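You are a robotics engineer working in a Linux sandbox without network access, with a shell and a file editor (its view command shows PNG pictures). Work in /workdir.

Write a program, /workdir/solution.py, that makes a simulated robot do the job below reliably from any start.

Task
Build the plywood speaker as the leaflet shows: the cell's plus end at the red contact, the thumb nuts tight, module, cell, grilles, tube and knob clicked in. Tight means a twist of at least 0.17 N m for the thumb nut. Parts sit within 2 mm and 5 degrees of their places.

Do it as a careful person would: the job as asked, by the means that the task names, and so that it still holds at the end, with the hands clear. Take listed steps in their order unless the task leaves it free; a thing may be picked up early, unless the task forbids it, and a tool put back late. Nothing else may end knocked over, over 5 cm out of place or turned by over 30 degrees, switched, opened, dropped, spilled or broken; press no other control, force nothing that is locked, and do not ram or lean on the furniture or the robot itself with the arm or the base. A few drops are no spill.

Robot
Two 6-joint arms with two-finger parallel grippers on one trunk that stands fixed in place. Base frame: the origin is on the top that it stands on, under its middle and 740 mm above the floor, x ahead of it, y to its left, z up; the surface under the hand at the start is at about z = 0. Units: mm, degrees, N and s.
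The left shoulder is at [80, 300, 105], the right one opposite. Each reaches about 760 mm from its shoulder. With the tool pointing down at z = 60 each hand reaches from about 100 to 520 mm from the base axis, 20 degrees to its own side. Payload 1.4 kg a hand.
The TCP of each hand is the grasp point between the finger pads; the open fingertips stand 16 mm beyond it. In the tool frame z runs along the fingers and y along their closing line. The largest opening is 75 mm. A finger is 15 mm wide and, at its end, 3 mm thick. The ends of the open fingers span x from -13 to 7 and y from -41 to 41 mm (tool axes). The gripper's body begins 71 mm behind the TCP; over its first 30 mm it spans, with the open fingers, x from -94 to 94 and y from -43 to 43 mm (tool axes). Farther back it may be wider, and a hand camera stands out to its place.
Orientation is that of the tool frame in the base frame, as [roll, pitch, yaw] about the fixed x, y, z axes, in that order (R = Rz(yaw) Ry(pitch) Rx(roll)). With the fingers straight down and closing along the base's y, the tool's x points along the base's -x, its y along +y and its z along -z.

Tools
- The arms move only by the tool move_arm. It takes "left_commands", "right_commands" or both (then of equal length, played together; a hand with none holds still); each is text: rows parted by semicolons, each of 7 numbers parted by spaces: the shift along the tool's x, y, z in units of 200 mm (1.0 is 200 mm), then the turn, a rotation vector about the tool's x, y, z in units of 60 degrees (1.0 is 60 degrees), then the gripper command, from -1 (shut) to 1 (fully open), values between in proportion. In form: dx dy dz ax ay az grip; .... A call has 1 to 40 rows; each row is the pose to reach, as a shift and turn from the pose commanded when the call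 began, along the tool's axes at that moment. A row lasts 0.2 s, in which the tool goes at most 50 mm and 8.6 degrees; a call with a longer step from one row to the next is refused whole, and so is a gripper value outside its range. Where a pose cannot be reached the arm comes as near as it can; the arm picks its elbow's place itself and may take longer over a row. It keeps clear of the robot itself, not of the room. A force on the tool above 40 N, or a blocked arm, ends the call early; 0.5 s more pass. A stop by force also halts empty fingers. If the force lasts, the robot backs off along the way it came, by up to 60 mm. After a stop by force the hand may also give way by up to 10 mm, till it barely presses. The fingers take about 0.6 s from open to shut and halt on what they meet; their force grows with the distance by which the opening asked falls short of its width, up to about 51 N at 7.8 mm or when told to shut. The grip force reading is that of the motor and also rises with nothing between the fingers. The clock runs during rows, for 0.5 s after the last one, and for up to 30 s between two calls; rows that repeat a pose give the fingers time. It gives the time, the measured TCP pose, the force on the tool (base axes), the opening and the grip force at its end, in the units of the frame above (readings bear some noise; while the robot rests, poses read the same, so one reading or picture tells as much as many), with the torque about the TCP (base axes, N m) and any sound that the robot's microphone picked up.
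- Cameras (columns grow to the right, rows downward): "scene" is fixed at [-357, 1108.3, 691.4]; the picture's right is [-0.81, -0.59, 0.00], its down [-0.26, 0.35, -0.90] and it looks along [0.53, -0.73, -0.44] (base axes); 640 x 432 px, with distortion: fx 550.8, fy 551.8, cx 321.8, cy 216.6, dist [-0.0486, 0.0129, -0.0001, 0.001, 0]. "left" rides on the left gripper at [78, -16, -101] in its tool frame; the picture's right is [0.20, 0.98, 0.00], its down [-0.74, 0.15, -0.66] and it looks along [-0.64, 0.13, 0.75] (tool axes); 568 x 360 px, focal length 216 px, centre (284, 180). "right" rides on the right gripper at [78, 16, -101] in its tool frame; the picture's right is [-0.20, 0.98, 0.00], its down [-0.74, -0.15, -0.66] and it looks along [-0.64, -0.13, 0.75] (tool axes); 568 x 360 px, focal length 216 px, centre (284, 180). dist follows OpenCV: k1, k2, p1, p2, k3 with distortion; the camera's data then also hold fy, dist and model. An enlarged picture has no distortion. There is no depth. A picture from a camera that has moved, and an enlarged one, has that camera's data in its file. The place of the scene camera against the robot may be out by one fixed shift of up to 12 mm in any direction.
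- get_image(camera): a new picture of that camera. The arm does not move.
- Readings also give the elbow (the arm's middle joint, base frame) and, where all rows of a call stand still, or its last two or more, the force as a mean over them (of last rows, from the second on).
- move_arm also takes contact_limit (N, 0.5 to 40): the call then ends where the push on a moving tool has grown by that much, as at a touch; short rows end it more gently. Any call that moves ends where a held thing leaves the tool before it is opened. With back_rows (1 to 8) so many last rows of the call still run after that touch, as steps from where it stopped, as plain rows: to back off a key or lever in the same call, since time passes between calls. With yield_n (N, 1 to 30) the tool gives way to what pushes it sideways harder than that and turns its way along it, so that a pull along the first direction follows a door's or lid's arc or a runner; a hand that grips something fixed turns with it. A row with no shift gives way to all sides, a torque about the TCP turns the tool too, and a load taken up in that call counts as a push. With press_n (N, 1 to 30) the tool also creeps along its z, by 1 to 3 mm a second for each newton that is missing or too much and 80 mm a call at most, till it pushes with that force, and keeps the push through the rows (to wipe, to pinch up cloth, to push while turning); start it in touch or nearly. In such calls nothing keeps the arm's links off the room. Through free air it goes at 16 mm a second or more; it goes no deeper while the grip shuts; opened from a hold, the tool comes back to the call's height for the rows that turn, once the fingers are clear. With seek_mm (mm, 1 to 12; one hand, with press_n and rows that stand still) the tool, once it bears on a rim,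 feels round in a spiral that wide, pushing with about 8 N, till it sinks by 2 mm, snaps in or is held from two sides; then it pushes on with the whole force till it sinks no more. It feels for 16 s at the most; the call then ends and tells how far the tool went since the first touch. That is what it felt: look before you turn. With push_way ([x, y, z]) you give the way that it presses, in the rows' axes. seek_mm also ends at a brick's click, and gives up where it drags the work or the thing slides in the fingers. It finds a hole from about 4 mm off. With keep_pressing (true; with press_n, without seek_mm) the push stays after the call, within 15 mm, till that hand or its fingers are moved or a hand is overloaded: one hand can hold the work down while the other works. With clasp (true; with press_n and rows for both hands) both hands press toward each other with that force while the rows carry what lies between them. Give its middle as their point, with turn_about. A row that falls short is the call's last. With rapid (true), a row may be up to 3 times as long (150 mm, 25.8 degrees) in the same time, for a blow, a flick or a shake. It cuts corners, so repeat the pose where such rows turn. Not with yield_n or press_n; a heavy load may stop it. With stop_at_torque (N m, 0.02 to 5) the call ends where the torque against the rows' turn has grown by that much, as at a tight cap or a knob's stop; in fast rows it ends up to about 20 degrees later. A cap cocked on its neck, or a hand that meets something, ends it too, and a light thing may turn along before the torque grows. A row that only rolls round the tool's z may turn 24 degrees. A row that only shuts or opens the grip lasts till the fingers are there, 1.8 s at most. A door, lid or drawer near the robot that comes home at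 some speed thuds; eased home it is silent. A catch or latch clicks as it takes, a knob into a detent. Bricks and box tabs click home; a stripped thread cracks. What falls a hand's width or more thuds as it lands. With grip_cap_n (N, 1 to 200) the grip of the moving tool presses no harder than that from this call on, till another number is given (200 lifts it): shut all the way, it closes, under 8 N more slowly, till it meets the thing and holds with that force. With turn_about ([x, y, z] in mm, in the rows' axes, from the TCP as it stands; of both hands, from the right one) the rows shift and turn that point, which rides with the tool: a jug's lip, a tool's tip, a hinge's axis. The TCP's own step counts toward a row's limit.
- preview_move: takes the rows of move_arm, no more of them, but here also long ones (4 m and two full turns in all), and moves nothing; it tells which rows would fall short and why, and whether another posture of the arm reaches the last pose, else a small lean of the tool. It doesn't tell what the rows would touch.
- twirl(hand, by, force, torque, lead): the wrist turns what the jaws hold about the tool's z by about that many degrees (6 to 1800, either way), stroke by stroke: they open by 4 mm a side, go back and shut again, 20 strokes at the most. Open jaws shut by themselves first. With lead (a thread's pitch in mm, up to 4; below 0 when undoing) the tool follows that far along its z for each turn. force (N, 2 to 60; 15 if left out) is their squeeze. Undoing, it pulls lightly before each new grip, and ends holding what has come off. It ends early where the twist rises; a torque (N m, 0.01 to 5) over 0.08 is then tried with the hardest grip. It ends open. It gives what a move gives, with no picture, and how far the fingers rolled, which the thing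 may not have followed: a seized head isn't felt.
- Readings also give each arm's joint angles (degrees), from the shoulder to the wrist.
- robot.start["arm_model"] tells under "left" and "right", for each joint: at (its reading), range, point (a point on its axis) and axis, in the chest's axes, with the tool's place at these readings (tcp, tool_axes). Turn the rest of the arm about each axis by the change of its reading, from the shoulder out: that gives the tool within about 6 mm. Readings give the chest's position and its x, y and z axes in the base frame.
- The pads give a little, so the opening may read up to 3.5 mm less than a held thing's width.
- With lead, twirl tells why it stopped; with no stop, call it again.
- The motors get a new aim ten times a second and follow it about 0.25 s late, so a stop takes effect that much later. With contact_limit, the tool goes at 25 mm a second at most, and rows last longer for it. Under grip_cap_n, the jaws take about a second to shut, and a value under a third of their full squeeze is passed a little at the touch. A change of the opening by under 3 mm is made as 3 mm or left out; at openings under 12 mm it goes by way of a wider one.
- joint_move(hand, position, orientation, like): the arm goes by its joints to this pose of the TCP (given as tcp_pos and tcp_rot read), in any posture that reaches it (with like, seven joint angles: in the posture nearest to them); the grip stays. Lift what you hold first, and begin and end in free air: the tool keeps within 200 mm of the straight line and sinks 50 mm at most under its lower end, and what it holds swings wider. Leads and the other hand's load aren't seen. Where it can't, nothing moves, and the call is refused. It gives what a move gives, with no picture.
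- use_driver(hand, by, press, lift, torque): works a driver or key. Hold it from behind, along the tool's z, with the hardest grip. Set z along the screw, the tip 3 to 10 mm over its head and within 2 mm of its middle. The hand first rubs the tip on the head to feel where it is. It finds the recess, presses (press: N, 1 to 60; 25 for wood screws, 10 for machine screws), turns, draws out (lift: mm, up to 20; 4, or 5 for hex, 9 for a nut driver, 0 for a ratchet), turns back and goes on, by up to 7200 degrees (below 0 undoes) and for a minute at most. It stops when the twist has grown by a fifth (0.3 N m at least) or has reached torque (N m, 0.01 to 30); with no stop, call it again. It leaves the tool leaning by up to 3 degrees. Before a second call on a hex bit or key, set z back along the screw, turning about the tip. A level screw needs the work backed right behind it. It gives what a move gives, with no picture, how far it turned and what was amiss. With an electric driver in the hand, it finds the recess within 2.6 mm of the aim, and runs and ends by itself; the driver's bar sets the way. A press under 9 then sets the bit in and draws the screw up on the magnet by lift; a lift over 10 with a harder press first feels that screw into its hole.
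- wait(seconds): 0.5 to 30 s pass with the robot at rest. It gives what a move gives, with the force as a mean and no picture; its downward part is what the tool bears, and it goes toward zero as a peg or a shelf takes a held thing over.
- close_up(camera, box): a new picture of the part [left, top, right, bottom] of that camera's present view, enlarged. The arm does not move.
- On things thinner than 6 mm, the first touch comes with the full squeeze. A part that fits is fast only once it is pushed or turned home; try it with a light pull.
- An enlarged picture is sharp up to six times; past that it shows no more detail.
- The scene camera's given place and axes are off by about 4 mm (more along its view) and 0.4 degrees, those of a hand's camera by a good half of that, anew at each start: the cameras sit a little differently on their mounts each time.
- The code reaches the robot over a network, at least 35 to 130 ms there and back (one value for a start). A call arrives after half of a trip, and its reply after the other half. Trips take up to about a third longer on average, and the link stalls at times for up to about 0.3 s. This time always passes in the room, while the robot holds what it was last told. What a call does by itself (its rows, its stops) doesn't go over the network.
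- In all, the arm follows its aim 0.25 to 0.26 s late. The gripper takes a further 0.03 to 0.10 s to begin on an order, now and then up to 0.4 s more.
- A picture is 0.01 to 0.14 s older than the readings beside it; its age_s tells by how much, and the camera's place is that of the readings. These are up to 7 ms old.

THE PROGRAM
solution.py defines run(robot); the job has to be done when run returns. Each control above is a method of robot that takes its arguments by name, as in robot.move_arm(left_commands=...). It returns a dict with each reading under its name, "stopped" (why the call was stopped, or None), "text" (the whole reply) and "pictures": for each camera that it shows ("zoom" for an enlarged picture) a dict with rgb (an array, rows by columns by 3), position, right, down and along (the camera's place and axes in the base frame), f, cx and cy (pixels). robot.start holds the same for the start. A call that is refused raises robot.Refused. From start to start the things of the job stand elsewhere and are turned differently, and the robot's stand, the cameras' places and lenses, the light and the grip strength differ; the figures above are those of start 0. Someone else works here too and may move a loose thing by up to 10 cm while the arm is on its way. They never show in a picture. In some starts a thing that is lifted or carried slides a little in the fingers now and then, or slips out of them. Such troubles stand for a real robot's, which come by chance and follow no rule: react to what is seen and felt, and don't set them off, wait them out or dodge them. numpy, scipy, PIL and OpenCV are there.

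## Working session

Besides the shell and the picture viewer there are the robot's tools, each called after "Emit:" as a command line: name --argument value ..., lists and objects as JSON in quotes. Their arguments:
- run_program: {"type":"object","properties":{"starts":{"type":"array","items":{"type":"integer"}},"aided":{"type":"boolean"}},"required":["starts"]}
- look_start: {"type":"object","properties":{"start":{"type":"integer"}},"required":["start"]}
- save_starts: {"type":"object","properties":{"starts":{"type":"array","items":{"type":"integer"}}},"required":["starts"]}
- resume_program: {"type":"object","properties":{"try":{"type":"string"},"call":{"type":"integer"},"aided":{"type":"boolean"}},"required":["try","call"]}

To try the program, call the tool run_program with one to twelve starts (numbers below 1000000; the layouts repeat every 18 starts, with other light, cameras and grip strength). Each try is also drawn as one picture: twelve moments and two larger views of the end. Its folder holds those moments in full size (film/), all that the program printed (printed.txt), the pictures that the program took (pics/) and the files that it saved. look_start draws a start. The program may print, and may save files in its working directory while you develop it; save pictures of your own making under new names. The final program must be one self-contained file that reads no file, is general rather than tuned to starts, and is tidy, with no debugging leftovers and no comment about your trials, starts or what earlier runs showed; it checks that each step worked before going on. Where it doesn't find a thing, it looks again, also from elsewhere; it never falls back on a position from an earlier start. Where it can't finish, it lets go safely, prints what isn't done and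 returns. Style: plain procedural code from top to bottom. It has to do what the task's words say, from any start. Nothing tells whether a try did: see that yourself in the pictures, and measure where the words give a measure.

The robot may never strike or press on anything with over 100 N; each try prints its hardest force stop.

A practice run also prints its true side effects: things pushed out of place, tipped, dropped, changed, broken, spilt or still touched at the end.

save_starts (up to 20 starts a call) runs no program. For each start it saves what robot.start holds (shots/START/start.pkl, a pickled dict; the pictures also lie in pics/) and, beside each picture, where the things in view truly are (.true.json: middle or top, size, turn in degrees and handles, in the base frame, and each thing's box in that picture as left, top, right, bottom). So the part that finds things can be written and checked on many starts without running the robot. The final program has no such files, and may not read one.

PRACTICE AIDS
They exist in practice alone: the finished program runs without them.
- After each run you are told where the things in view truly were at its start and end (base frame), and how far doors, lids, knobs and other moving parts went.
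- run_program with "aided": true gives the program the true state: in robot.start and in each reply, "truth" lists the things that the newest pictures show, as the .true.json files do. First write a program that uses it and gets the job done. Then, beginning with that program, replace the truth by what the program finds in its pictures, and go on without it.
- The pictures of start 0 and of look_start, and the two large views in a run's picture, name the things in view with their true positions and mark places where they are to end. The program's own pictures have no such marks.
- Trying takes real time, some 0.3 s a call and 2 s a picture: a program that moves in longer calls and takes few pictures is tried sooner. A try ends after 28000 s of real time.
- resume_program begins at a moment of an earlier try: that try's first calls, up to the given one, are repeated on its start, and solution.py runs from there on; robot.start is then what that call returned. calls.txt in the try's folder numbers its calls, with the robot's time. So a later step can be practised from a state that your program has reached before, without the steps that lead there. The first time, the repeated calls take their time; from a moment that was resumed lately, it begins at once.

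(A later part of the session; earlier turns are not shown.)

```bash
cd /workdir; cat src/s70_plan.py src/s75_handle.py
```

```text
# ---------------------------------------------------------------- choosing grips

def grips(points, lead, width, turns=(0,), tilts=(0, -15, 15, -30, 30), frame=np.eye(3), cost=0):
    """Tool poses in a thing's frame that have one of the points lead mm beyond the TCP."""
    return [SimpleNamespace(pose=pose(frame, point) @ tool((0, 0, 0), turn, tilt) @ shift(z=-lead), width=width,
                            cost=cost + abs(tilt) / 20 + norm(np.subtract(point, points[0])) / 10 * (len(points) > 2))
            for point in points for turn in turns for tilt in tilts]


GRIPS = {
    "cabinet": grips([(0, -49, -7), (0, 49, -7)], 9, 6, (0, 180), (0, -15, 15)),
    "cell": grips([(0, 0, 0), (0, 0, -20), (0, 0, 20)], 11, 18, (0, 180), (0, -8, 8, -16, 16, -30, 30), ry(-90))
    + grips([(0, 0, 0), (0, 0, -20), (0, 0, 20)], 14.3, 18, (0, 180), (0, -10, 10), ry(-90), cost=4)
    + grips([(0, 0, 0)], 12, 65, (90, 270), (0,), ry(-90)),
    "module": grips([(0, 0, 8.5)], 12.5, 12.8, (0, 180), (0, -15, 15)),
    "partition": grips([(0, 0, -8)], 10, 4, (90,)),
    "panel": grips([(0, -19.6, -2.5)], 13, 64.8, (0, 180), (0, -12, 12))
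    + grips([(0, -19.6, -2.5)], 14.5, 64.8, (0, 180), (1,)),
    "nut": grips([(0, 0, -5)], 10, 21.6),
    "driver": grips([(0, 0, -3)], 13.8, 52, tilts=(0,)) + grips([(0, 0, -3)], 9, 52, tilts=np.r_[-95:-19:15, 20:96:15]),
    "grille": grips([(0, 0, -5)], 12.5, 59, tilts=(0,)) + grips([(0, 0, -5)], 13.8, 59, tilts=(-18, 18)),
    "tube": grips([(0, 0, -3.5)], 15, 30, tilts=(0,)) + grips([(0, 0, -3.5)], 15.5, 30, tilts=(-15, 15)),
    "knob": grips([(0, 0, -7)], 11, 22),
}


def alike(kind):
    """The turns about its own z that leave a thing as it was."""
    period = KINDS[kind][1] or (5 if kind == "cell" else 10)
    return np.array([pose(rz(a)) for a in range(0, 360, period)])


def own_gap(hand, q, points):
    """How far the hand stays from where the robot keeps it off the arm's foot, shoulder and upper arm."""
    T = shift(*-shoulder(hand)[:2]) @ forward(hand, q)
    body, camera = apply(T, points[points[:, 0] < 40]), apply(T, [92, -16 * SIDE[hand], -110])
    swing = rz(-SIDE[hand] * q[0])
    upper, to_camera = swing @ ry(q[1])[:, 2], camera - swing @ [20, 0, 105]
    return min((np.abs(body) - [37, 95, 73]).max(1).min(),
               np.maximum(np.hypot(body[:, 0], body[:, 1]) - 60, body[:, 2] - 130).min(),
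               max(math.hypot(*camera[:2]) - 69, camera[2] - 144),
               norm(to_camera - upper * np.clip(to_camera @ upper, 0, UPPER_ARM)) - 49)


def best_pose(arm, solids, poses, gap, lift, shunned=()):
    """The cost and the best of these tool poses, each to be reached from lift mm above it."""
    q = joints_for(arm, poses)
    margin = np.minimum(room(q), room(joints_for(arm, shift(z=lift) @ poses)))
    lean = np.degrees(np.arccos(np.clip(-poses[:, 2, 2], -1, 1)))
    costs = lean / 8 + np.maximum(16 - margin, 0) / 3 + np.abs(q[:, 5]) / 100
    costs += sum(6 * (norm(q - failed, axis=1) < 25) for failed in shunned)
    costs[(margin < 2.5) | (lean > 50)] = np.inf
    order, points, best = np.argsort(costs), hand_points(gap), (np.inf, None)
    line_of_sight = np.linspace([6, 0, 2], arm.mount[:3, 3], 14)
    for batch in np.array_split(order, len(order) // 6 + 1):
        if costs[batch[0]] >= best[0]:
            break
        totals = costs[batch] + np.maximum(6 - clearances(solids, shift(z=6) @ poses[batch], points, 8), 0)
        totals[clearances(solids, poses[batch], points, 8) < -0.5] = np.inf
        totals += np.clip(6 - clearances(solids, poses[batch], line_of_sight, 8, 0), 0, 7)
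        own = np.array([own_gap(arm.hand, q[k], points) for k in batch])
        totals += np.where(own < 3, np.inf, np.maximum(15 - own, 0) / 2)
        if totals.min() < best[0]:
            best = (totals.min(), poses[batch[totals.argmin()]])
    return best


def ways_to_grip(w, thing, places, lift, keys=None):
    """For each hand and grip that suit the thing at one of these poses: the cost and the tool's pose."""
    solids, ways = obstacles(w, [thing]), {}
    poses = (np.array(places)[:, None] @ alike(thing.kind)).reshape(-1, 4, 4)
    for hand, k in keys or itertools.product(SIDE, range(len(GRIPS[thing.kind]))):
        grip = GRIPS[thing.kind][k]
        cost, T = best_pose(w.arms[hand], solids, poses @ grip.pose, grip.width + 4, lift, thing.shunned)
        if cost < np.inf:
            ways[hand, k] = (cost + grip.cost, T)
    return ways


def way_to_put(w, thing, places, lift):
    """The cost, and the pose to give the thing in the hand, for putting it at one of these poses."""
    arm = w.arms[thing.frame]
    poses = (np.array(places)[:, None] @ alike(thing.kind)).reshape(-1, 4, 4) @ inv(thing.pose)
    cost, T = best_pose(arm, obstacles(w), poses, arm.gap + 7, lift, thing.shunned)
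    return cost, None if T is None else T @ thing.pose


def free_gap(solids, kind, T):
    """How far a thing at pose T stays from all that stands higher than the mat."""
    shape = SHAPES[kind]
    points = np.vstack([shape["points"][::2]] + shape["corners"])
    placed = apply(T, points)
    lowest = placed[:, 2].min()
    points = np.vstack([placed, np.c_[placed[:, :2], np.full(len(placed), lowest + 3)]]) - T[:3, 3]
    tall = [solid for solid in solids if solid[1][2] > lowest + 3]
    return clearances(tall, shift(*T[:3, 3])[None], points, 30, 0)[0]


def resting_places(w, thing, near, rest):
    """Free spots on the mat where the thing may be set down between two grips, the nearest first."""
    board, solids = w.marks["board"].pose, obstacles(w, [thing])
    tilt, height = rest
    if thing.kind == "cabinet":
        spots, yaws, least = np.mgrid[-150:-89:20, -80:81:40], range(0, 360, 15), 8
    else:
        spots, yaws, least = np.mgrid[-120:121:30, -315:316:35], range(0, 360, 45) if tilt or KINDS[thing.kind][1] else (0,), 16
    spots = sorted(spots.reshape(2, -1).T, key=lambda spot: norm(apply(board, [*spot, 0])[:2] - near[:2]))
    for x, y in spots:
        for yaw in yaws:
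            T = board @ pose(rz(yaw) @ ry(tilt), (x, y, height))
            if free_gap(solids, thing.kind, T) > least:
                yield T


def swayed(kind, T):
    """Poses near T from which the thing settles to T when it is let go."""
    if kind != "driver":
        return [T]
    return [T] + [T @ pose(rz(a)) @ shift(16, 0, -34) @ pose(ry(tilt)) @ shift(-16, 0, 34)
                  for a in range(0, 360, 30) for tilt in (11, 22)]


def plan_move(w, thing, goals, lift):
    """The hand, grip and tool pose for taking a thing, and the poses of a stop on its way if it needs one."""
    here, rests = pose_of(w, thing), rests_of(thing.kind)
    takes = ways_to_grip(w, thing, [here], 12)
    puts = ways_to_grip(w, thing, goals, lift)
    if not takes:
        raise Gone(thing)
    if not puts:
        raise Trouble(f"no grip reaches the {thing.kind}'s place")
    plans = [(takes[key][0] + puts[key][0], key, None) for key in takes if key in puts]
    if min([plan[0] for plan in plans], default=np.inf) > 14:
        for stop in itertools.islice(resting_places(w, thing, (here[:3, 3] + goals[0][:3, 3]) / 2, rests[0]), 150):
            second = min([way[0] + puts[key][0] for key, way in ways_to_grip(w, thing, [stop], 12, puts).items()], default=0)
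            if second:
                stops = swayed(thing.kind, stop)
                plans += [(takes[key][0] + way[0] + second + 10, key, stops)
                          for key, way in ways_to_grip(w, thing, stops, 12, takes).items()]
            if len({id(plan[2]) for plan in plans}) > 12:
                break
    if not plans:
        rest = min(rests, key=lambda rest: abs(rest[0] - angle_between(here[:3, 2], [0, 0, 1])))
        for stop in itertools.islice(resting_places(w, thing, np.array([280, np.clip(here[1, 3], -200, 200)]), rest), 32):
            choice = len(ways_to_grip(w, thing, [stop], 12))
            plans += [(takes[key][0] + way[0] - choice, key, [stop])
                      for key, way in ways_to_grip(w, thing, [stop], 12, takes).items()]
    if not plans:
        raise Trouble(f"no way to take the {thing.kind} to its place")
    cost, key, stops = min(plans, key=lambda plan: plan[0])
    return SimpleNamespace(hand=key[0], grip=GRIPS[thing.kind][key[1]], tool=takes[key][1], stops=stops, cost=cost)
# ---------------------------------------------------------------- taking things and setting them down

def corners_of(thing, T):
    return apply(T, np.vstack(SHAPES[thing.kind]["corners"]))


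def look(w, hand):
    """Learn from a wide picture where the hand is against the landmarks. Returns those that it confirms."""
    pic = take_picture(w, hand)
    return [name for name in standing_marks(w) if track(w, pic, name)]


def at_ease(w, thing, T):
    """Pose T with the tilt of the nearest way in which such a thing rests, and its height if it is near that."""
    slope, ground = angle_between(T[:3, 2], [0, 0, 1]), ground_height(w, T[None, :2, 3])[0]
    tilt, height = min(rests_of(thing.kind), key=lambda rest: abs(rest[0] - slope) + 0.3 * abs(T[2, 3] - rest[1] - ground))
    middle = bounds(SHAPES[thing.kind])[0]
    R = turn_onto(T[:3, 2], (rz(heading(T[:3, 2])) @ ry(tilt))[:, 2]) @ T[:3, :3]
    T = pose(R, apply(T, middle) - R @ middle)
    drop = T[2, 3] - height - ground
    return shift(z=-drop) @ T if drop < 4.5 else T


def in_line(w, thing, T):
    """Pose T moved into line with the thing's seat, at the height that it has."""
    seat = w.marks["cabinet"].pose @ thing.seat
    seat = seat @ pose(rz(heading((inv(seat) @ T)[:3, 0]))) if thing.kind in ROUND else seat
    return shift(z=T[2, 3] - seat[2, 3]) @ seat


def sight(w, hand, thing, doubt):
    """Measure a thing that lies within about doubt mm of where it is expected. Returns how sure that is, or 0."""
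    seen = look(w, hand)
    if thing.kind in LANDMARKS:
        return float(thing.kind in seen)
    pic = zoom_on(w, hand, corners_of(thing, pose_of(w, thing)), 6 + 2 * doubt)
    if pic is None:
        return 0.0
    if thing.frame == "cabinet":
        track(w, pic, "cabinet")
    T = pose_of(w, thing)
    free = fit_thing(w, pic, thing, T, spread_for(T, [doubt, doubt, 2, 4, 4, 1.5 * doubt]))
    if thing.seat is None:
        T, sigmas = at_ease(w, thing, free["pose"]), [2.5, 2.5, 0.5 if thing.frame == "board" else 2, 0.5, 0.5, 2]
    else:
        T, sigmas = in_line(w, thing, free["pose"]), [0.4, 0.4, 3, 0.7, 0.7, 0.7]
    level = fit_thing(w, pic, thing, T, spread_for(T, sigmas))
    found = level if level["share"] > free["share"] - 0.13 and level["strain"] < 4 else free
    if thing.kind == "cell" and thing.seat is None:
        T = found["pose"] @ pose(rx(180), (0, 0, -1.8))
        found = max(found, fit_thing(w, pic, thing, T, spread_for(T, [2, 2, 0.5, 0.5, 0.5, 1])), key=lambda end: end["colour"])
    merit = merit_of(dict(found, strain=free["strain"], colour=max(found["colour"], 0.65 * (thing.kind == "knob"))))
    if merit < 0.33:
        return 0.0
    set_pose(w, thing, found["pose"], thing.frame)
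    return merit


def measure_held(w, hand, pic=None):
    """See how the thing sits in the fingers: as it was taken, or else slid."""
    arm, thing = w.arms[hand], w.arms[hand].held
    if abs(arm.gap - thing.width) > 4.5:
        raise Trouble(f"the {thing.kind} has slipped from the fingers")
    pic = pic or zoom_on(w, hand, corners_of(thing, pose_of(w, thing)), 10)
    T, fits = true_tool(arm), []
    for sigmas, enough in (([1, 0.5, 0.5, 0.5, 0.8, 0.8], 0.72), ([4, 0.7, 3, 1.5, 7, 3], 0.55), ([8, 1, 6, 3, 18, 5], 0)):
        fits.append(fit_thing(w, pic, thing, T @ thing.anchor, spread_for(thing.anchor, sigmas)))
        if fits[-1]["share"] > enough and fits[-1]["strain"] < 4:
            break
    found = fits[int(np.argmax([found["share"] - 0.08 * n - 0.2 * (found["strain"] > 5) for n, found in enumerate(fits)]))]
    if found["share"] < 0.4:
        raise Trouble(f"the {thing.kind} is not seen in the fingers")
    thing.pose = inv(T) @ found["pose"]
    if found is not fits[0]:
        thing.anchor = thing.pose


def widest_opening(w, thing, T, width):
    """The widest useful opening at which the fingers still stay clear of what stands beside the thing."""
    solids = obstacles(w, [thing])
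    gaps = [min(width + more, 75) for more in (18, 13, 9, 6)]
    free = [clearances(solids, T[None], hand_points(gap), 2.5, 0.01)[0] for gap in gaps]
    return gaps[int(np.argmax(np.array(free) > max(free) - 0.3))]


def share_in_view(w, arm, thing, T):
    """How much of what the camera could show of a thing it would show with the tool at pose T."""
    pic = {"camera": T @ camera_mount(arm), "f": 216, "cx": 284, "cy": 180, "rgb": np.empty((360, 568)),
           "fingers": (fingers_shape(75), inv(camera_mount(arm)), 0.8)}
    shape, seen = SHAPES[thing.kind], inv(pic["camera"]) @ pose_of(w, thing)
    shown = visible_edges(pic, shape, seen, blockers(w, pic, shape, seen, thing)[1:])[0]
    return len(shown) / max(len(visible_edges(dict(pic, f=20), shape, seen)[0]), 1)


def vantage(w, arm, thing, q):
    """Joint angles near q from which the camera sees the thing past what stands beside it."""
    T, solids, choices = true_tool(arm, q), obstacles(w), []
    for x, y, z in ((0, 0, 0), (-25, 0, 10), (-50, 0, 25), (0, 40, 25), (0, -40, 25), (-30, 40, 45), (-30, -40, 45)):
        U = shift(z=z) @ T @ shift(x, y)
        if not choices or room(joints_for(arm, U)) > 2 and clearances(solids, U[None], hand_points(75))[0] > 6:
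            choices.append((min(share_in_view(w, arm, thing, U), 0.8) - 0.01 * len(choices), joints_for(arm, U)))
    return q if thing.kind in LANDMARKS else max(choices, key=lambda choice: choice[0])[1]


def take(w, thing, plan):
    """Look at the thing from above, grip it as planned and lift it. False: it lies elsewhere than planned."""
    hand, arm = plan.hand, w.arms[plan.hand]
    planned = pose_of(w, thing)
    relation = inv(planned) @ plan.tool
    height = corners_of(thing, planned)[:, 2].max() - apply(plan.tool, [0, 0, 16])[2]
    arm.grip = widest_opening(w, thing, plan.tool, plan.grip.width) / 37.5 - 1
    above = raised(arm, joints_for(arm, plan.tool), height + 18)
    reach(w, hand, vantage(w, arm, thing, above))
    for lift, doubt, tolerance in ((min(height + 3, 16), 5, 1.5), (0, 1.5, 0.8)):
        in_view = lift or thing.kind in LANDMARKS or share_in_view(w, arm, thing, true_tool(arm)) > 0.6
        if in_view and not sight(w, hand, thing, doubt):
            thing.shunned.append(arm.q)
            raise Gone(thing)
        T = pose_of(w, thing) @ relation
        if norm(to_vector(inv(plan.tool) @ T)) > 18:
            return False
        if lift and norm(true_tool(arm)[:2, 3] - T[:2, 3]) > 20:
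            travel(w, hand, raised(arm, joints_for(arm, T), height + 18))
        straight(w, hand, shift(z=lift) @ T)
        arrived = settle(w, hand, shift(z=lift) @ T, tolerance)
    if not arrived and norm(to_vector(inv(T) @ true_tool(arm))[:3] * [0.6, 0.6, 1]) > 2.5:
        thing.shunned.append(arm.q)
        raise Trouble(f"the fingers do not get to the {thing.kind}")
    held = inv(true_tool(arm)) @ pose_of(w, thing)
    open_to(w, hand, 0)
    if abs(arm.gap - plan.grip.width + 1) > 3.5:
        thing.shunned.append(arm.q)
        raise Trouble(f"the fingers missed the {thing.kind}")
    arm.held, thing.frame, thing.width, thing.seat, thing.home = thing, hand, arm.gap, None, None
    thing.pose = thing.anchor = centred(held, inv(relation))
    if thing.kind in LANDMARKS:
        loosen(w, thing.kind, [3, 3, 1.5, 1, 1, 1.5], forget=True)
    rise(w, hand, 24)
    measure_held(w, hand)
    return True


def centred(before, planned):
    """How a thing sits once the pads have shut on it: they leave it only its shift and turn in their plane."""
    move = to_vector(before @ inv(planned) @ shift(z=10))
    return from_vector(move * [1, 0, 1, 0, 1, 0]) @ shift(z=-10) @ planned


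def pressing(arm, force):
    """What the joints' aims must lead by for the tool to push straight down with this force."""
    return jacobian(arm.hand, arm.q)[2] * -force / STIFFNESS


def dip(w, hand, distance):
    """Lower the tool a few mm by the shoulder alone, so that the wrist's friction keeps its aim."""
    arm = w.arms[hand]
    step = np.eye(6)[1] * (distance / -jacobian(hand, arm.q)[2, 1] + arm.drag[:, 1].mean())
    return send(w, hand, [at_rest(arm, arm.q) + step * part for part in (0.5, 0.75, 1, 1)])


def relax(w, hand):
    """Take all push off the tool."""
    arm = w.arms[hand]
    send(w, hand, [at_rest(arm, arm.q)] * 2)


def let_go(w, hand, frame):
    """Open the fingers a little and rise off the thing, which now belongs to the given frame."""
    arm, thing = w.arms[hand], w.arms[hand].held
    relax(w, hand)
    set_pose(w, thing, pose_of(w, thing), frame)
    arm.held = None
    open_to(w, hand, max(widest_opening(w, thing, true_tool(arm), thing.width + 1), 13))
    rise(w, hand, corners_of(thing, pose_of(w, thing))[:, 2].max() - apply(true_tool(arm), [0, 0, 16])[2] + 14)


def set_down(w, thing, stops):
    """Put the held thing on the mat at one of these poses."""
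    hand, arm = thing.frame, w.arms[thing.frame]
    _, T = way_to_put(w, thing, stops, 10)
    if T is None:
        raise Trouble(f"the {thing.kind} cannot be set down as it is held")
    on_board = inv(w.marks["board"].pose) @ T
    reach(w, hand, raised(arm, joints_for(arm, T @ inv(thing.pose)), 18))
    look(w, hand)
    measure_held(w, hand)
    goal = shift(z=2) @ w.marks["board"].pose @ on_board @ inv(thing.pose)
    straight(w, hand, goal)
    settle(w, hand, goal, 2.0)
    dip(w, hand, 5)
    let_go(w, hand, "base" if thing.kind in LANDMARKS else "board")
    if thing.kind not in LANDMARKS:
        T = pose_of(w, thing)
        set_pose(w, thing, pose(turn_onto(T[:3, 2], stops[0][:3, 2] * [1, 1, 1]) @ T[:3, :3], [*T[:2, 3], stops[0][2, 3]]), "board")
    sight(w, hand, thing, 5)


def put_aside(w, thing):
    """Set the held thing down on the nearest free spot, in whichever way it can be done."""
    for rest in rests_of(thing.kind):
        for stop in itertools.islice(resting_places(w, thing, pose_of(w, thing)[:3, 3], rest), 60):
            if way_to_put(w, thing, swayed(thing.kind, stop), 10)[0] < 12:
                set_down(w, thing, swayed(thing.kind, stop))
                return
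    raise Trouble(f"there is no place to set the {thing.kind} down")


def cabinet_place(w):
    """Where both hands can work on the cabinet: along the board's near edge, near the robot's middle."""
    cabinet, board = w.marks["cabinet"], w.marks["board"].pose
    solids = obstacles(w, [cabinet])
    places = [board @ pose(rz(-90), (-100, y, 60)) for y in range(-60, 61, 5)]
    return min(places, key=lambda T: abs(T[1, 3] - 10) + 30 * max(12 - free_gap(solids, "cabinet", T), 0))


def place_cabinet(w):
    cabinet = w.marks["cabinet"]
    if cabinet.frame in SIDE:
        put_aside(w, cabinet)
    for _ in range(4):
        goal = cabinet_place(w)
        off = to_vector(inv(goal) @ cabinet.pose)
        if abs(off[0]) < 20 and -6 < off[1] < 12 and norm(off[3:5]) < 1.5 and abs(off[5]) < 4:
            return
        plan = plan_move(w, cabinet, [goal], 15)
        if take(w, cabinet, plan):
            set_down(w, cabinet, plan.stops or [goal])
```

```bash
cd /workdir; cat src/s78_search.py src/s80_fit_in.py src/s90_run.py
```

```text
# ---------------------------------------------------------------- looking for what is missing

def view_towards(w, point, tried):
    """A view of a point from the handiest posture that is unlike those tried, or None."""
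    ways, solids = [], obstacles(w)
    for hand, arm in w.arms.items():
        ahead = shift(*-apply(arm.mount, [0, -95, 225]))
        poses = np.array([tool(point, yaw, tilt) @ ahead for yaw in range(0, 360, 20) for tilt in (-12, 0, 15, 30, 45)])
        ways.append((*best_pose(arm, solids, poses, 75, 0, [q for other, q in tried if other == hand]), hand))
    _, T, hand = min(ways, key=lambda way: way[0])
    if T is None:
        return None
    if w.arms[hand].held is None:
        w.arms[hand].grip = 1.0
    reach(w, hand, joints_for(w.arms[hand], T))
    tried.append((hand, w.arms[hand].q))
    look(w, hand)
    return take_view(w, hand)


def search_spots(w, near):
    """Points to look at: round the given one first, then all over the table."""
    board = w.marks["board"].pose
    wide = sorted(apply(board, [(x, y, 0) for x in (-150, 0, 150) for y in (-400, -200, 0, 200, 400)]),
                  key=lambda spot: norm(spot[:2] - near[:2]))
    return [np.r_[near[:2] + offset, 11] for offset in ((0, 0), (70, 0), (-70, 0), (0, 80), (0, -80))] + wide


def find_small(w, kind, near):
    """Look for a thing of this kind till one is found that is not yet known."""
    tried = []
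    for spot in search_spots(w, near):
        view = view_towards(w, spot, tried)
        sightings = find_in(w, view.pics[1:], kind, rests_of(kind)) if view else []
        sightings = [thing for thing in sightings if thing.merit > -0.2 and not overlaps(w, thing)][:4]
        if view and w.task and w.task.kind == kind and len(tried) < 3:
            sightings.append(new_thing(kind, "cabinet", shift(z=w.task.proud) @ w.task.seat))
        for thing in sightings:
            thing.merit = sight(w, view.hand, thing, 3)
            thing.merit *= sum(norm(middle_of(w, thing) - place) < 10 for place in w.mirages) < 3
        best = max(sightings, key=lambda thing: thing.merit, default=None)
        if best and best.merit > 0.5:
            w.things.append(best)
            return best
    raise Trouble(f"a {kind} is not to be found")


def find_large(w, name):
    """Look for the cabinet or the panel after it has been moved."""
    thing, tried, views = w.marks[name], [], []
    for spot in search_spots(w, thing.pose[:3, 3])[:8]:
        loosen(w, name, [3, 3, 1, 0.5, 0.5, 2])
        views += filter(None, [view_towards(w, spot, tried)])
        if views and name in look(w, views[-1].hand):
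            return
        if len(views) > 1:
            T = scan_large(w, [view.pics[0] for view in views], thing.kind)
            thing.pose = T if T[:3, 0] @ thing.pose[:3, 0] > 0 else T @ TURN_ROUND
            loosen(w, name, [12, 12, 8, 3, 3, 5], forget=True)
            if name in look(w, views[-1].hand):
                replay(w, views)
                if turned_round(w, [pic for view in views for pic in view.pics[1:]], name) > 20:
                    turn_round(w, name)
                return
    raise Trouble(f"the {name} is not to be found")


def find_again(w, thing):
    """Find a thing that has been moved, has fallen or was never where it seemed to be."""
    for name, mark in w.marks.items():
        if mark is thing:
            find_large(w, name)
            return
    w.things = [other for other in w.things if other is not thing]
    w.mirages.append(middle_of(w, thing))
    home = w.mirages[-1] if thing.home is None else thing.home
    found = find_small(w, thing.kind, home)
    found.home = home
    if norm(middle_of(w, found) - w.mirages[-1]) < 10:
        found.shunned = thing.shunned
# ---------------------------------------------------------------- fitting a part into the cabinet

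def job(kind, seat, entry, proud, foot, levers, tolerance=0.45, press=None):
    """A part's seat in the cabinet's frame, the heights over it at which the part first meets anything and at
    which it rests till it is pressed, the point that leads the way, how turns weigh against shifts, and for a
    part that clicks the height over its origin and the opening at which fingertips can press on it."""
    return SimpleNamespace(kind=kind, seat=seat, entry=entry, proud=proud, foot=np.array(foot, float), levers=levers,
                           tolerance=tolerance, clear=4.5 if kind == "panel" else 2.5, press=press, thing=None, clicks=0)


def list_jobs():
    """The parts in the leaflet's order."""
    jobs = [job("cell", pose(ry(90), (0, 22, -35)), 16, 6.5, (0, 0, 0), (0.1, 0.4, 0.3), 0.5, press=(9.1, 0)),
            job("module", shift(0, -24, -20.4), 5, 2, (0, -10, 0), (0.2, 0.3, 0.35), 0.4, press=(12, 7.5))]
    jobs += [job("partition", shift(x, 0, 0), 45.7, 0, (0, 0, -46), (0.6, 0.3, 0.5), 0.35) for x in (44, -44)]
    jobs += [job("panel", shift(0, 0, 5), 15, 0, (0, 0, -5), (0.5, 0.8, 2.0), 0.6)]
    jobs += [job("nut", shift(123 * a, 40 * b, 20), 10, 5.5, (0, 0, -15), (0.3, 0.3, 0.02)) for a, b in CORNERS]
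    jobs += [job("driver", shift(x, 0, 11), 28, 0, (0, 0, -20), (0.4, 0.4, 0.02), 0.8) for x in (84, -84)]
    jobs += [job("grille", shift(x, 0, 15), 6, 2, (0, 0, -10), (0.5, 0.5, 0.02), press=(0, 53)) for x in (84, -84)]
    return jobs + [job("knob", shift(0, -24, 23.3), 12, 2, (0, 0, -16), (0.3, 0.3, 0.02), press=(0, 0)),
                   job("tube", shift(0, 22, 12), 23, 2, (0, 0, -30), (0.3, 0.3, 0.02), press=(0, 21.5))]


def misfit(w, thing, seat, foot):
    """How far the thing's leading point is from where it is in the seat, in the cabinet's axes."""
    return apply(inv(w.marks["cabinet"].pose) @ pose_of(w, thing), foot) - apply(seat, foot)


def watch(w, thing, seat):
    """See the cabinet and the held thing together."""
    hand, cabinet = thing.frame, w.marks["cabinet"]
    seen = "cabinet" in look(w, hand)
    points = np.vstack([corners_of(thing, pose_of(w, thing)), corners_of(thing, cabinet.pose @ seat)])
    pic = zoom_on(w, hand, points, 14, 3.5)
    if not (track(w, pic, "cabinet") or seen or thing.kind == "panel"):
        raise Gone(cabinet)
    measure_held(w, hand, pic)


def tool_for(w, thing, seat, height):
    """The tool's pose when the held thing is so high over its seat."""
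    return w.marks["cabinet"].pose @ shift(z=height) @ seat @ inv(thing.pose)


def approach(w, thing, task, seat):
    """Bring the held thing over its seat; the panel, which hides the cabinet, comes in from the side."""
    hand, arm = thing.frame, w.arms[thing.frame]
    if thing.kind != "panel":
        reach(w, hand, raised(arm, joints_for(arm, tool_for(w, thing, seat, task.entry + 4)), 8))
        watch(w, thing, seat)
        return
    reach(w, hand, joints_for(arm, tool_for(w, thing, shift(y=55) @ seat, 34)))
    for aside, height in ((55, 32), (26, 28)):
        straight(w, hand, tool_for(w, thing, shift(y=aside) @ seat, height))
        if "cabinet" not in look(w, hand):
            raise Gone(w.marks["cabinet"])
        watch(w, thing, seat)
    straight(w, hand, tool_for(w, thing, seat, 25))


def line_up(w, thing, task, seat):
    """Hold the thing where a short swing of the shoulder takes it into its opening, correcting by sight."""
    hand, arm = thing.frame, w.arms[thing.frame]
    swing = np.eye(6)[1] * task.clear / jacobian(hand, arm.q)[2, 1]
    foot = apply(thing.pose, task.foot)
    for n in range(5):
        goal = true_tool(arm, joints_for(arm, tool_for(w, thing, seat, task.entry)) + swing)
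        if n and norm((apply(goal, foot) - apply(true_tool(arm), foot)) * [1, 1, 0.4]) < task.tolerance:
            return
        settle(w, hand, goal, task.tolerance, foot, task.levers)
        watch(w, thing, seat)


def led_by(arm, step):
    """A step of the joints with the lead that their friction asks for."""
    return step + np.clip(step / 0.3, -1, 1) * arm.drag.mean(0)


def sink(w, hand, T, force):
    """Lead the tool down to pose T, and lean on it with this force."""
    arm = w.arms[hand]
    step = joints_for(arm, T) - arm.q
    lead = led_by(arm, step) - step + pressing(arm, force)
    parts = np.linspace(0, 1, int(norm(T[:3, 3] - true_tool(arm)[:3, 3]) / 4) + 3)[1:]
    send(w, hand, [at_rest(arm, arm.q) + step * part + lead * min(2 * part, 1) for part in [*parts, 1]])


def shake(w, hand, size, force):
    """Bearing down lightly, move the tool a little to and fro, so that the thing finds its opening."""
    arm, aims = w.arms[hand], []
    middle, J = at_rest(arm, arm.q) + pressing(arm, force), jacobian(hand, arm.q)
    for way in ([1, 0, 0, 0, 0, 0], [0, 1, 0, 0, 0, 0], [0.7, 0.7, 0, 0, 0, 0.4], [0.7, -0.7, 0, 0, 0, -0.4]):
        step = led_by(arm, np.linalg.solve(J, np.multiply(way, size)))
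        aims += [middle + step * part for part in (0.8, 1, -0.8, -1)]
    send(w, hand, aims + [middle] * 2)


def push(w, hand, force):
    """Press straight down, the force rising smoothly."""
    arm = w.arms[hand]
    start, end = arm.aim, at_rest(arm, arm.q) + pressing(arm, force)
    return send(w, hand, [start + (end - start) * part for part in (0.25, 0.5, 0.75, 1, 1)])


def clicked(w, task):
    return task.press is not None and w.clicks > task.clicks


def lower_in(w, thing, task, seat):
    """Lead the lined-up thing down till it bears on its seat, shaking it where it catches."""
    hand, shakes = thing.frame, 0
    dip(w, hand, task.clear + 2.5)
    for _ in range(14):
        height = misfit(w, thing, seat, task.foot)[2]
        if height < task.proud + 0.5:
            break
        step = min(height + 1, 4 if height > task.entry - 7 else 14)
        sink(w, hand, tool_for(w, thing, seat, height - step), 1.5)
        reached = misfit(w, thing, seat, task.foot)[2]
        if reached > max(height - 0.5 * step, task.proud + 0.5):
            if shakes == 2:
                break
            shakes += 1
            shake(w, hand, 0.2 + 0.5 * shakes, 3)
    relax(w, hand)
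    if clicked(w, task):
        return True
    watch(w, thing, seat)
    return misfit(w, thing, seat, task.foot)[2] < task.proud + 1.5


def draw_back(w, thing, task, seat):
    """Lift the thing out of its opening. False: the seat holds it fast, so it has been lowered again."""
    hand = thing.frame
    before = true_tool(w.arms[hand])
    straight(w, hand, tool_for(w, thing, seat, task.entry + task.clear + 2))
    try:
        watch(w, thing, seat)
        return True
    except Gone:
        straight(w, hand, before)
        loosen(w, "cabinet", [3, 3, 0.5, 0.3, 0.3, 2])
        watch(w, thing, seat)
        return False


def lead_in(w, thing, task, seat):
    """Lead the held thing into its seat; where it catches, draw it back and try a little to the side."""
    approach(w, thing, task, seat)
    for x, y in ((0, 0), (0, 0), (0.7, 0), (-0.7, 0), (0, 0.7), (0, -0.7)):
        line_up(w, thing, task, shift(x, y) @ seat)
        if lower_in(w, thing, task, seat) or not draw_back(w, thing, task, seat):
            return
    thing.shunned.append(w.arms[thing.frame].q)
    raise Trouble(f"the {thing.kind} does not go into its place")


def push_home(w, hand, task):
    """Push harder and harder till the part clicks; one without a click only needs a light push."""
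    for force in (6, 12, 18, 24, 30, 35, 39, 54) if task.press else (6, 12):
        if clicked(w, task) or push(w, hand, force):
            break
    push(w, hand, 2)


def sight_in_seat(w, hand, thing, doubt):
    """Measure a part that has been put in; it counts as gone only when looks from elsewhere miss it too."""
    if sight(w, hand, thing, doubt) or sight(w, hand, thing, 5):
        thing.misses = 0
        return
    thing.shunned.append(w.arms[hand].q)
    thing.misses += 1
    raise Gone(thing) if thing.misses > 2 else Trouble(f"the {thing.kind} is not seen in its place")


def hover_over(w, thing, poses, gap, hands=tuple(SIDE)):
    """Bring a hand over the best of these tool poses, given in the thing's frame, and see the thing from there."""
    solids = obstacles(w, [thing])
    ways = [(*best_pose(w.arms[hand], solids, pose_of(w, thing) @ poses, gap, 15, thing.shunned), hand) for hand in hands]
    _, T, hand = min(ways, key=lambda way: way[0])
    if T is None:
        raise Trouble(f"no hand reaches the {thing.kind}")
    arm, relation = w.arms[hand], inv(pose_of(w, thing)) @ T
    arm.grip = max(gap, 38) / 37.5 - 1
    reach(w, hand, raised(arm, joints_for(arm, T), 32))
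    sight_in_seat(w, hand, thing, 2.5)
    return hand, pose_of(w, thing) @ relation


def press_on(w, task):
    """Press a part that lies in its seat with the fingertips."""
    thing, (top, gap) = task.thing, task.press or (0, 0)
    T, along = pose_of(w, thing), heading(w.marks["cabinet"].pose[:3, 0])
    yaws = {"cell": (0, 90, 180, 270), "module": (0, 90, 180, 270), "partition": (0, 180)}.get(thing.kind, range(0, 360, 15))
    poses = [inv(T) @ tool(T[:3, 3] + [0, 0, top + 16], along + yaw) @ shift(-1.3) for yaw in yaws]
    hand, T = hover_over(w, thing, np.array(poses), gap)
    open_to(w, hand, gap)
    straight(w, hand, shift(z=3) @ T)
    settle(w, hand, shift(z=3) @ T, 0.6, (0, 0, 16), (0.3, 0.3, 0.1))
    dip(w, hand, 5)
    push_home(w, hand, task)
    thing.shunned.append(w.arms[hand].q)
    rise(w, hand, 32)
    open_to(w, hand, max(gap, 38))
    sight(w, hand, thing, 2)


def close_cabinet(w):
    """With its panel on, the cabinet is known by another shape, and what lies inside is out of sight."""
    w.marks.pop("panel").done = True
    w.marks["cabinet"].kind = "speaker"
    w.things = [thing for thing in w.things if not thing.done]
# ---------------------------------------------------------------- the job

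def held_thing(w):
    return next((arm.held for arm in w.arms.values() if arm.held), None)


def next_part(w, task):
    """The loose thing of the task's kind that lies nearest to its seat."""
    goal = apply(w.marks["cabinet"].pose, task.seat[:3, 3])
    loose = [thing for thing in w.things if thing.kind == task.kind and not thing.done]
    return min(loose, key=lambda thing: norm(middle_of(w, thing) - goal)) if loose else find_small(w, task.kind, goal)


def fetch(w, task):
    """Get a part into a hand in a way that lets it go into its seat. Returns it, and the seat as it will lie there."""
    cabinet = w.marks["cabinet"]
    for _ in range(8):
        thing, stops = held_thing(w), None
        if thing is None:
            thing = next_part(w, task)
            plan = plan_move(w, thing, [cabinet.pose @ task.seat], task.entry + 4)
            if not take(w, thing, plan):
                continue
            stops = plan.stops
        cost, T = way_to_put(w, thing, [cabinet.pose @ task.seat], task.entry + 4)
        if stops and way_to_put(w, thing, stops, 10)[1] is not None:
            set_down(w, thing, stops)
        elif cost < 25:
            return thing, inv(cabinet.pose) @ T
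        else:
            put_aside(w, thing)
    raise Trouble(f"no grip takes the {task.kind} to its place")


def height_in_seat(w, task, thing):
    """How high a thing stands over the task's seat, or None if it does not lie in it."""
    T = inv(w.marks["cabinet"].pose) @ pose_of(w, thing)
    off = T[:3, 3] - task.seat[:3, 3]
    inside = norm(off[:2]) < 4.5 and off[2] < task.proud + (2.5 if task.kind == "nut" else 4) and angle_between(T[:3, 2], task.seat[:3, 2]) < 10
    return off[2] if inside and thing.kind == task.kind and thing.frame not in SIDE else None


def install(w, task):
    """Put one part in its place and make it fast; after a trouble this goes on where it was."""
    if task.thing is None:
        task.thing = next((thing for thing in w.things if height_in_seat(w, task, thing) is not None), None)
    if task.thing is None:
        thing, seat = fetch(w, task)
        hand = thing.frame
        lead_in(w, thing, task, seat)
        if thing.kind != "nut":
            push_home(w, hand, task)
        task.thing, thing.shunned, thing.seat = thing, [], seat
        let_go(w, hand, "cabinet")
        if thing.kind != "panel":
            sight(w, hand, thing, 2)
    if task.kind == "panel":
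        close_cabinet(w)
        return
    for _ in range(4):
        height = height_in_seat(w, task, task.thing)
        if clicked(w, task):
            return
        if height is None:
            task.thing = None
            raise Trouble(f"the {task.kind} does not sit in its place")
        if task.kind == "nut":
            screw_down(w, task)
            return
        if task.press is None and height < 1.6:
            return
        press_on(w, task)
    raise Trouble(f"the {task.kind} does not go home")


def clear_hands(w):
    """Lift the hands off the work. Returns a thing that has slipped from the fingers, if any."""
    lost = None
    for hand, arm in w.arms.items():
        if arm.held and abs(arm.gap - arm.held.width) > 4.5:
            lost, arm.held = arm.held, None
            set_pose(w, lost, pose_of(w, lost), "base" if lost.kind in LANDMARKS else "board")
        arm.bearing = False
        if true_tool(arm)[2, 3] < 135:
            relax(w, hand)
            if arm.held is None and arm.grip < -0.99 and arm.gap > 2:
                open_to(w, hand, arm.gap + 14)
            rise(w, hand, min(50, 140 - true_tool(arm)[2, 3]))
    return lost


def persist(w, step, *arguments):
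    """Do a step; after a trouble lift the hands, find what is missing and try again."""
    missing = []
    for attempt in range(10):
        try:
            if attempt:
                missing += filter(None, [clear_hands(w)])
            while missing:
                find_again(w, missing.pop())
            step(w, *arguments)
            return
        except Trouble as trouble:
            print("trouble:", trouble)
            if isinstance(trouble, Gone):
                missing.append(trouble.thing)
                for task in arguments:
                    task.thing = None if task.thing is trouble.thing else task.thing
    raise Trouble("too many troubles")


def find_the_rest(w):
    """Look for what the survey has missed; what stays hidden is looked for again when its turn comes."""
    for kind in SMALL_KINDS:
        for _ in range(KINDS[kind][0] - sum(thing.kind == kind for thing in w.things)):
            try:
                find_small(w, kind, w.marks["board"].pose[:3, 3])
            except Trouble as trouble:
                print("trouble:", trouble)


def leave(w):
    """Put down what is still held and take both hands away."""
    for _ in range(3):
        try:
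            clear_hands(w)
            if held_thing(w):
                put_aside(w, held_thing(w))
            for hand in SIDE:
                park(w, hand)
            return
        except Trouble as trouble:
            print("trouble:", trouble)
    print("Not done: taking the hands clear")


def build(w, jobs):
    try:
        if not w.surveyed:
            persist(w, survey)
            find_the_rest(w)
            persist(w, place_cabinet)
        while jobs:
            w.task, jobs[0].clicks = jobs[0], w.clicks
            persist(w, install, jobs[0])
            jobs.pop(0).thing.done = True
    except Trouble as trouble:
        print(f"Stopped: {trouble}. Not done:", ", ".join(task.kind for task in jobs))
    leave(w)


def run(robot):
    build(new_world(robot), list_jobs())
```

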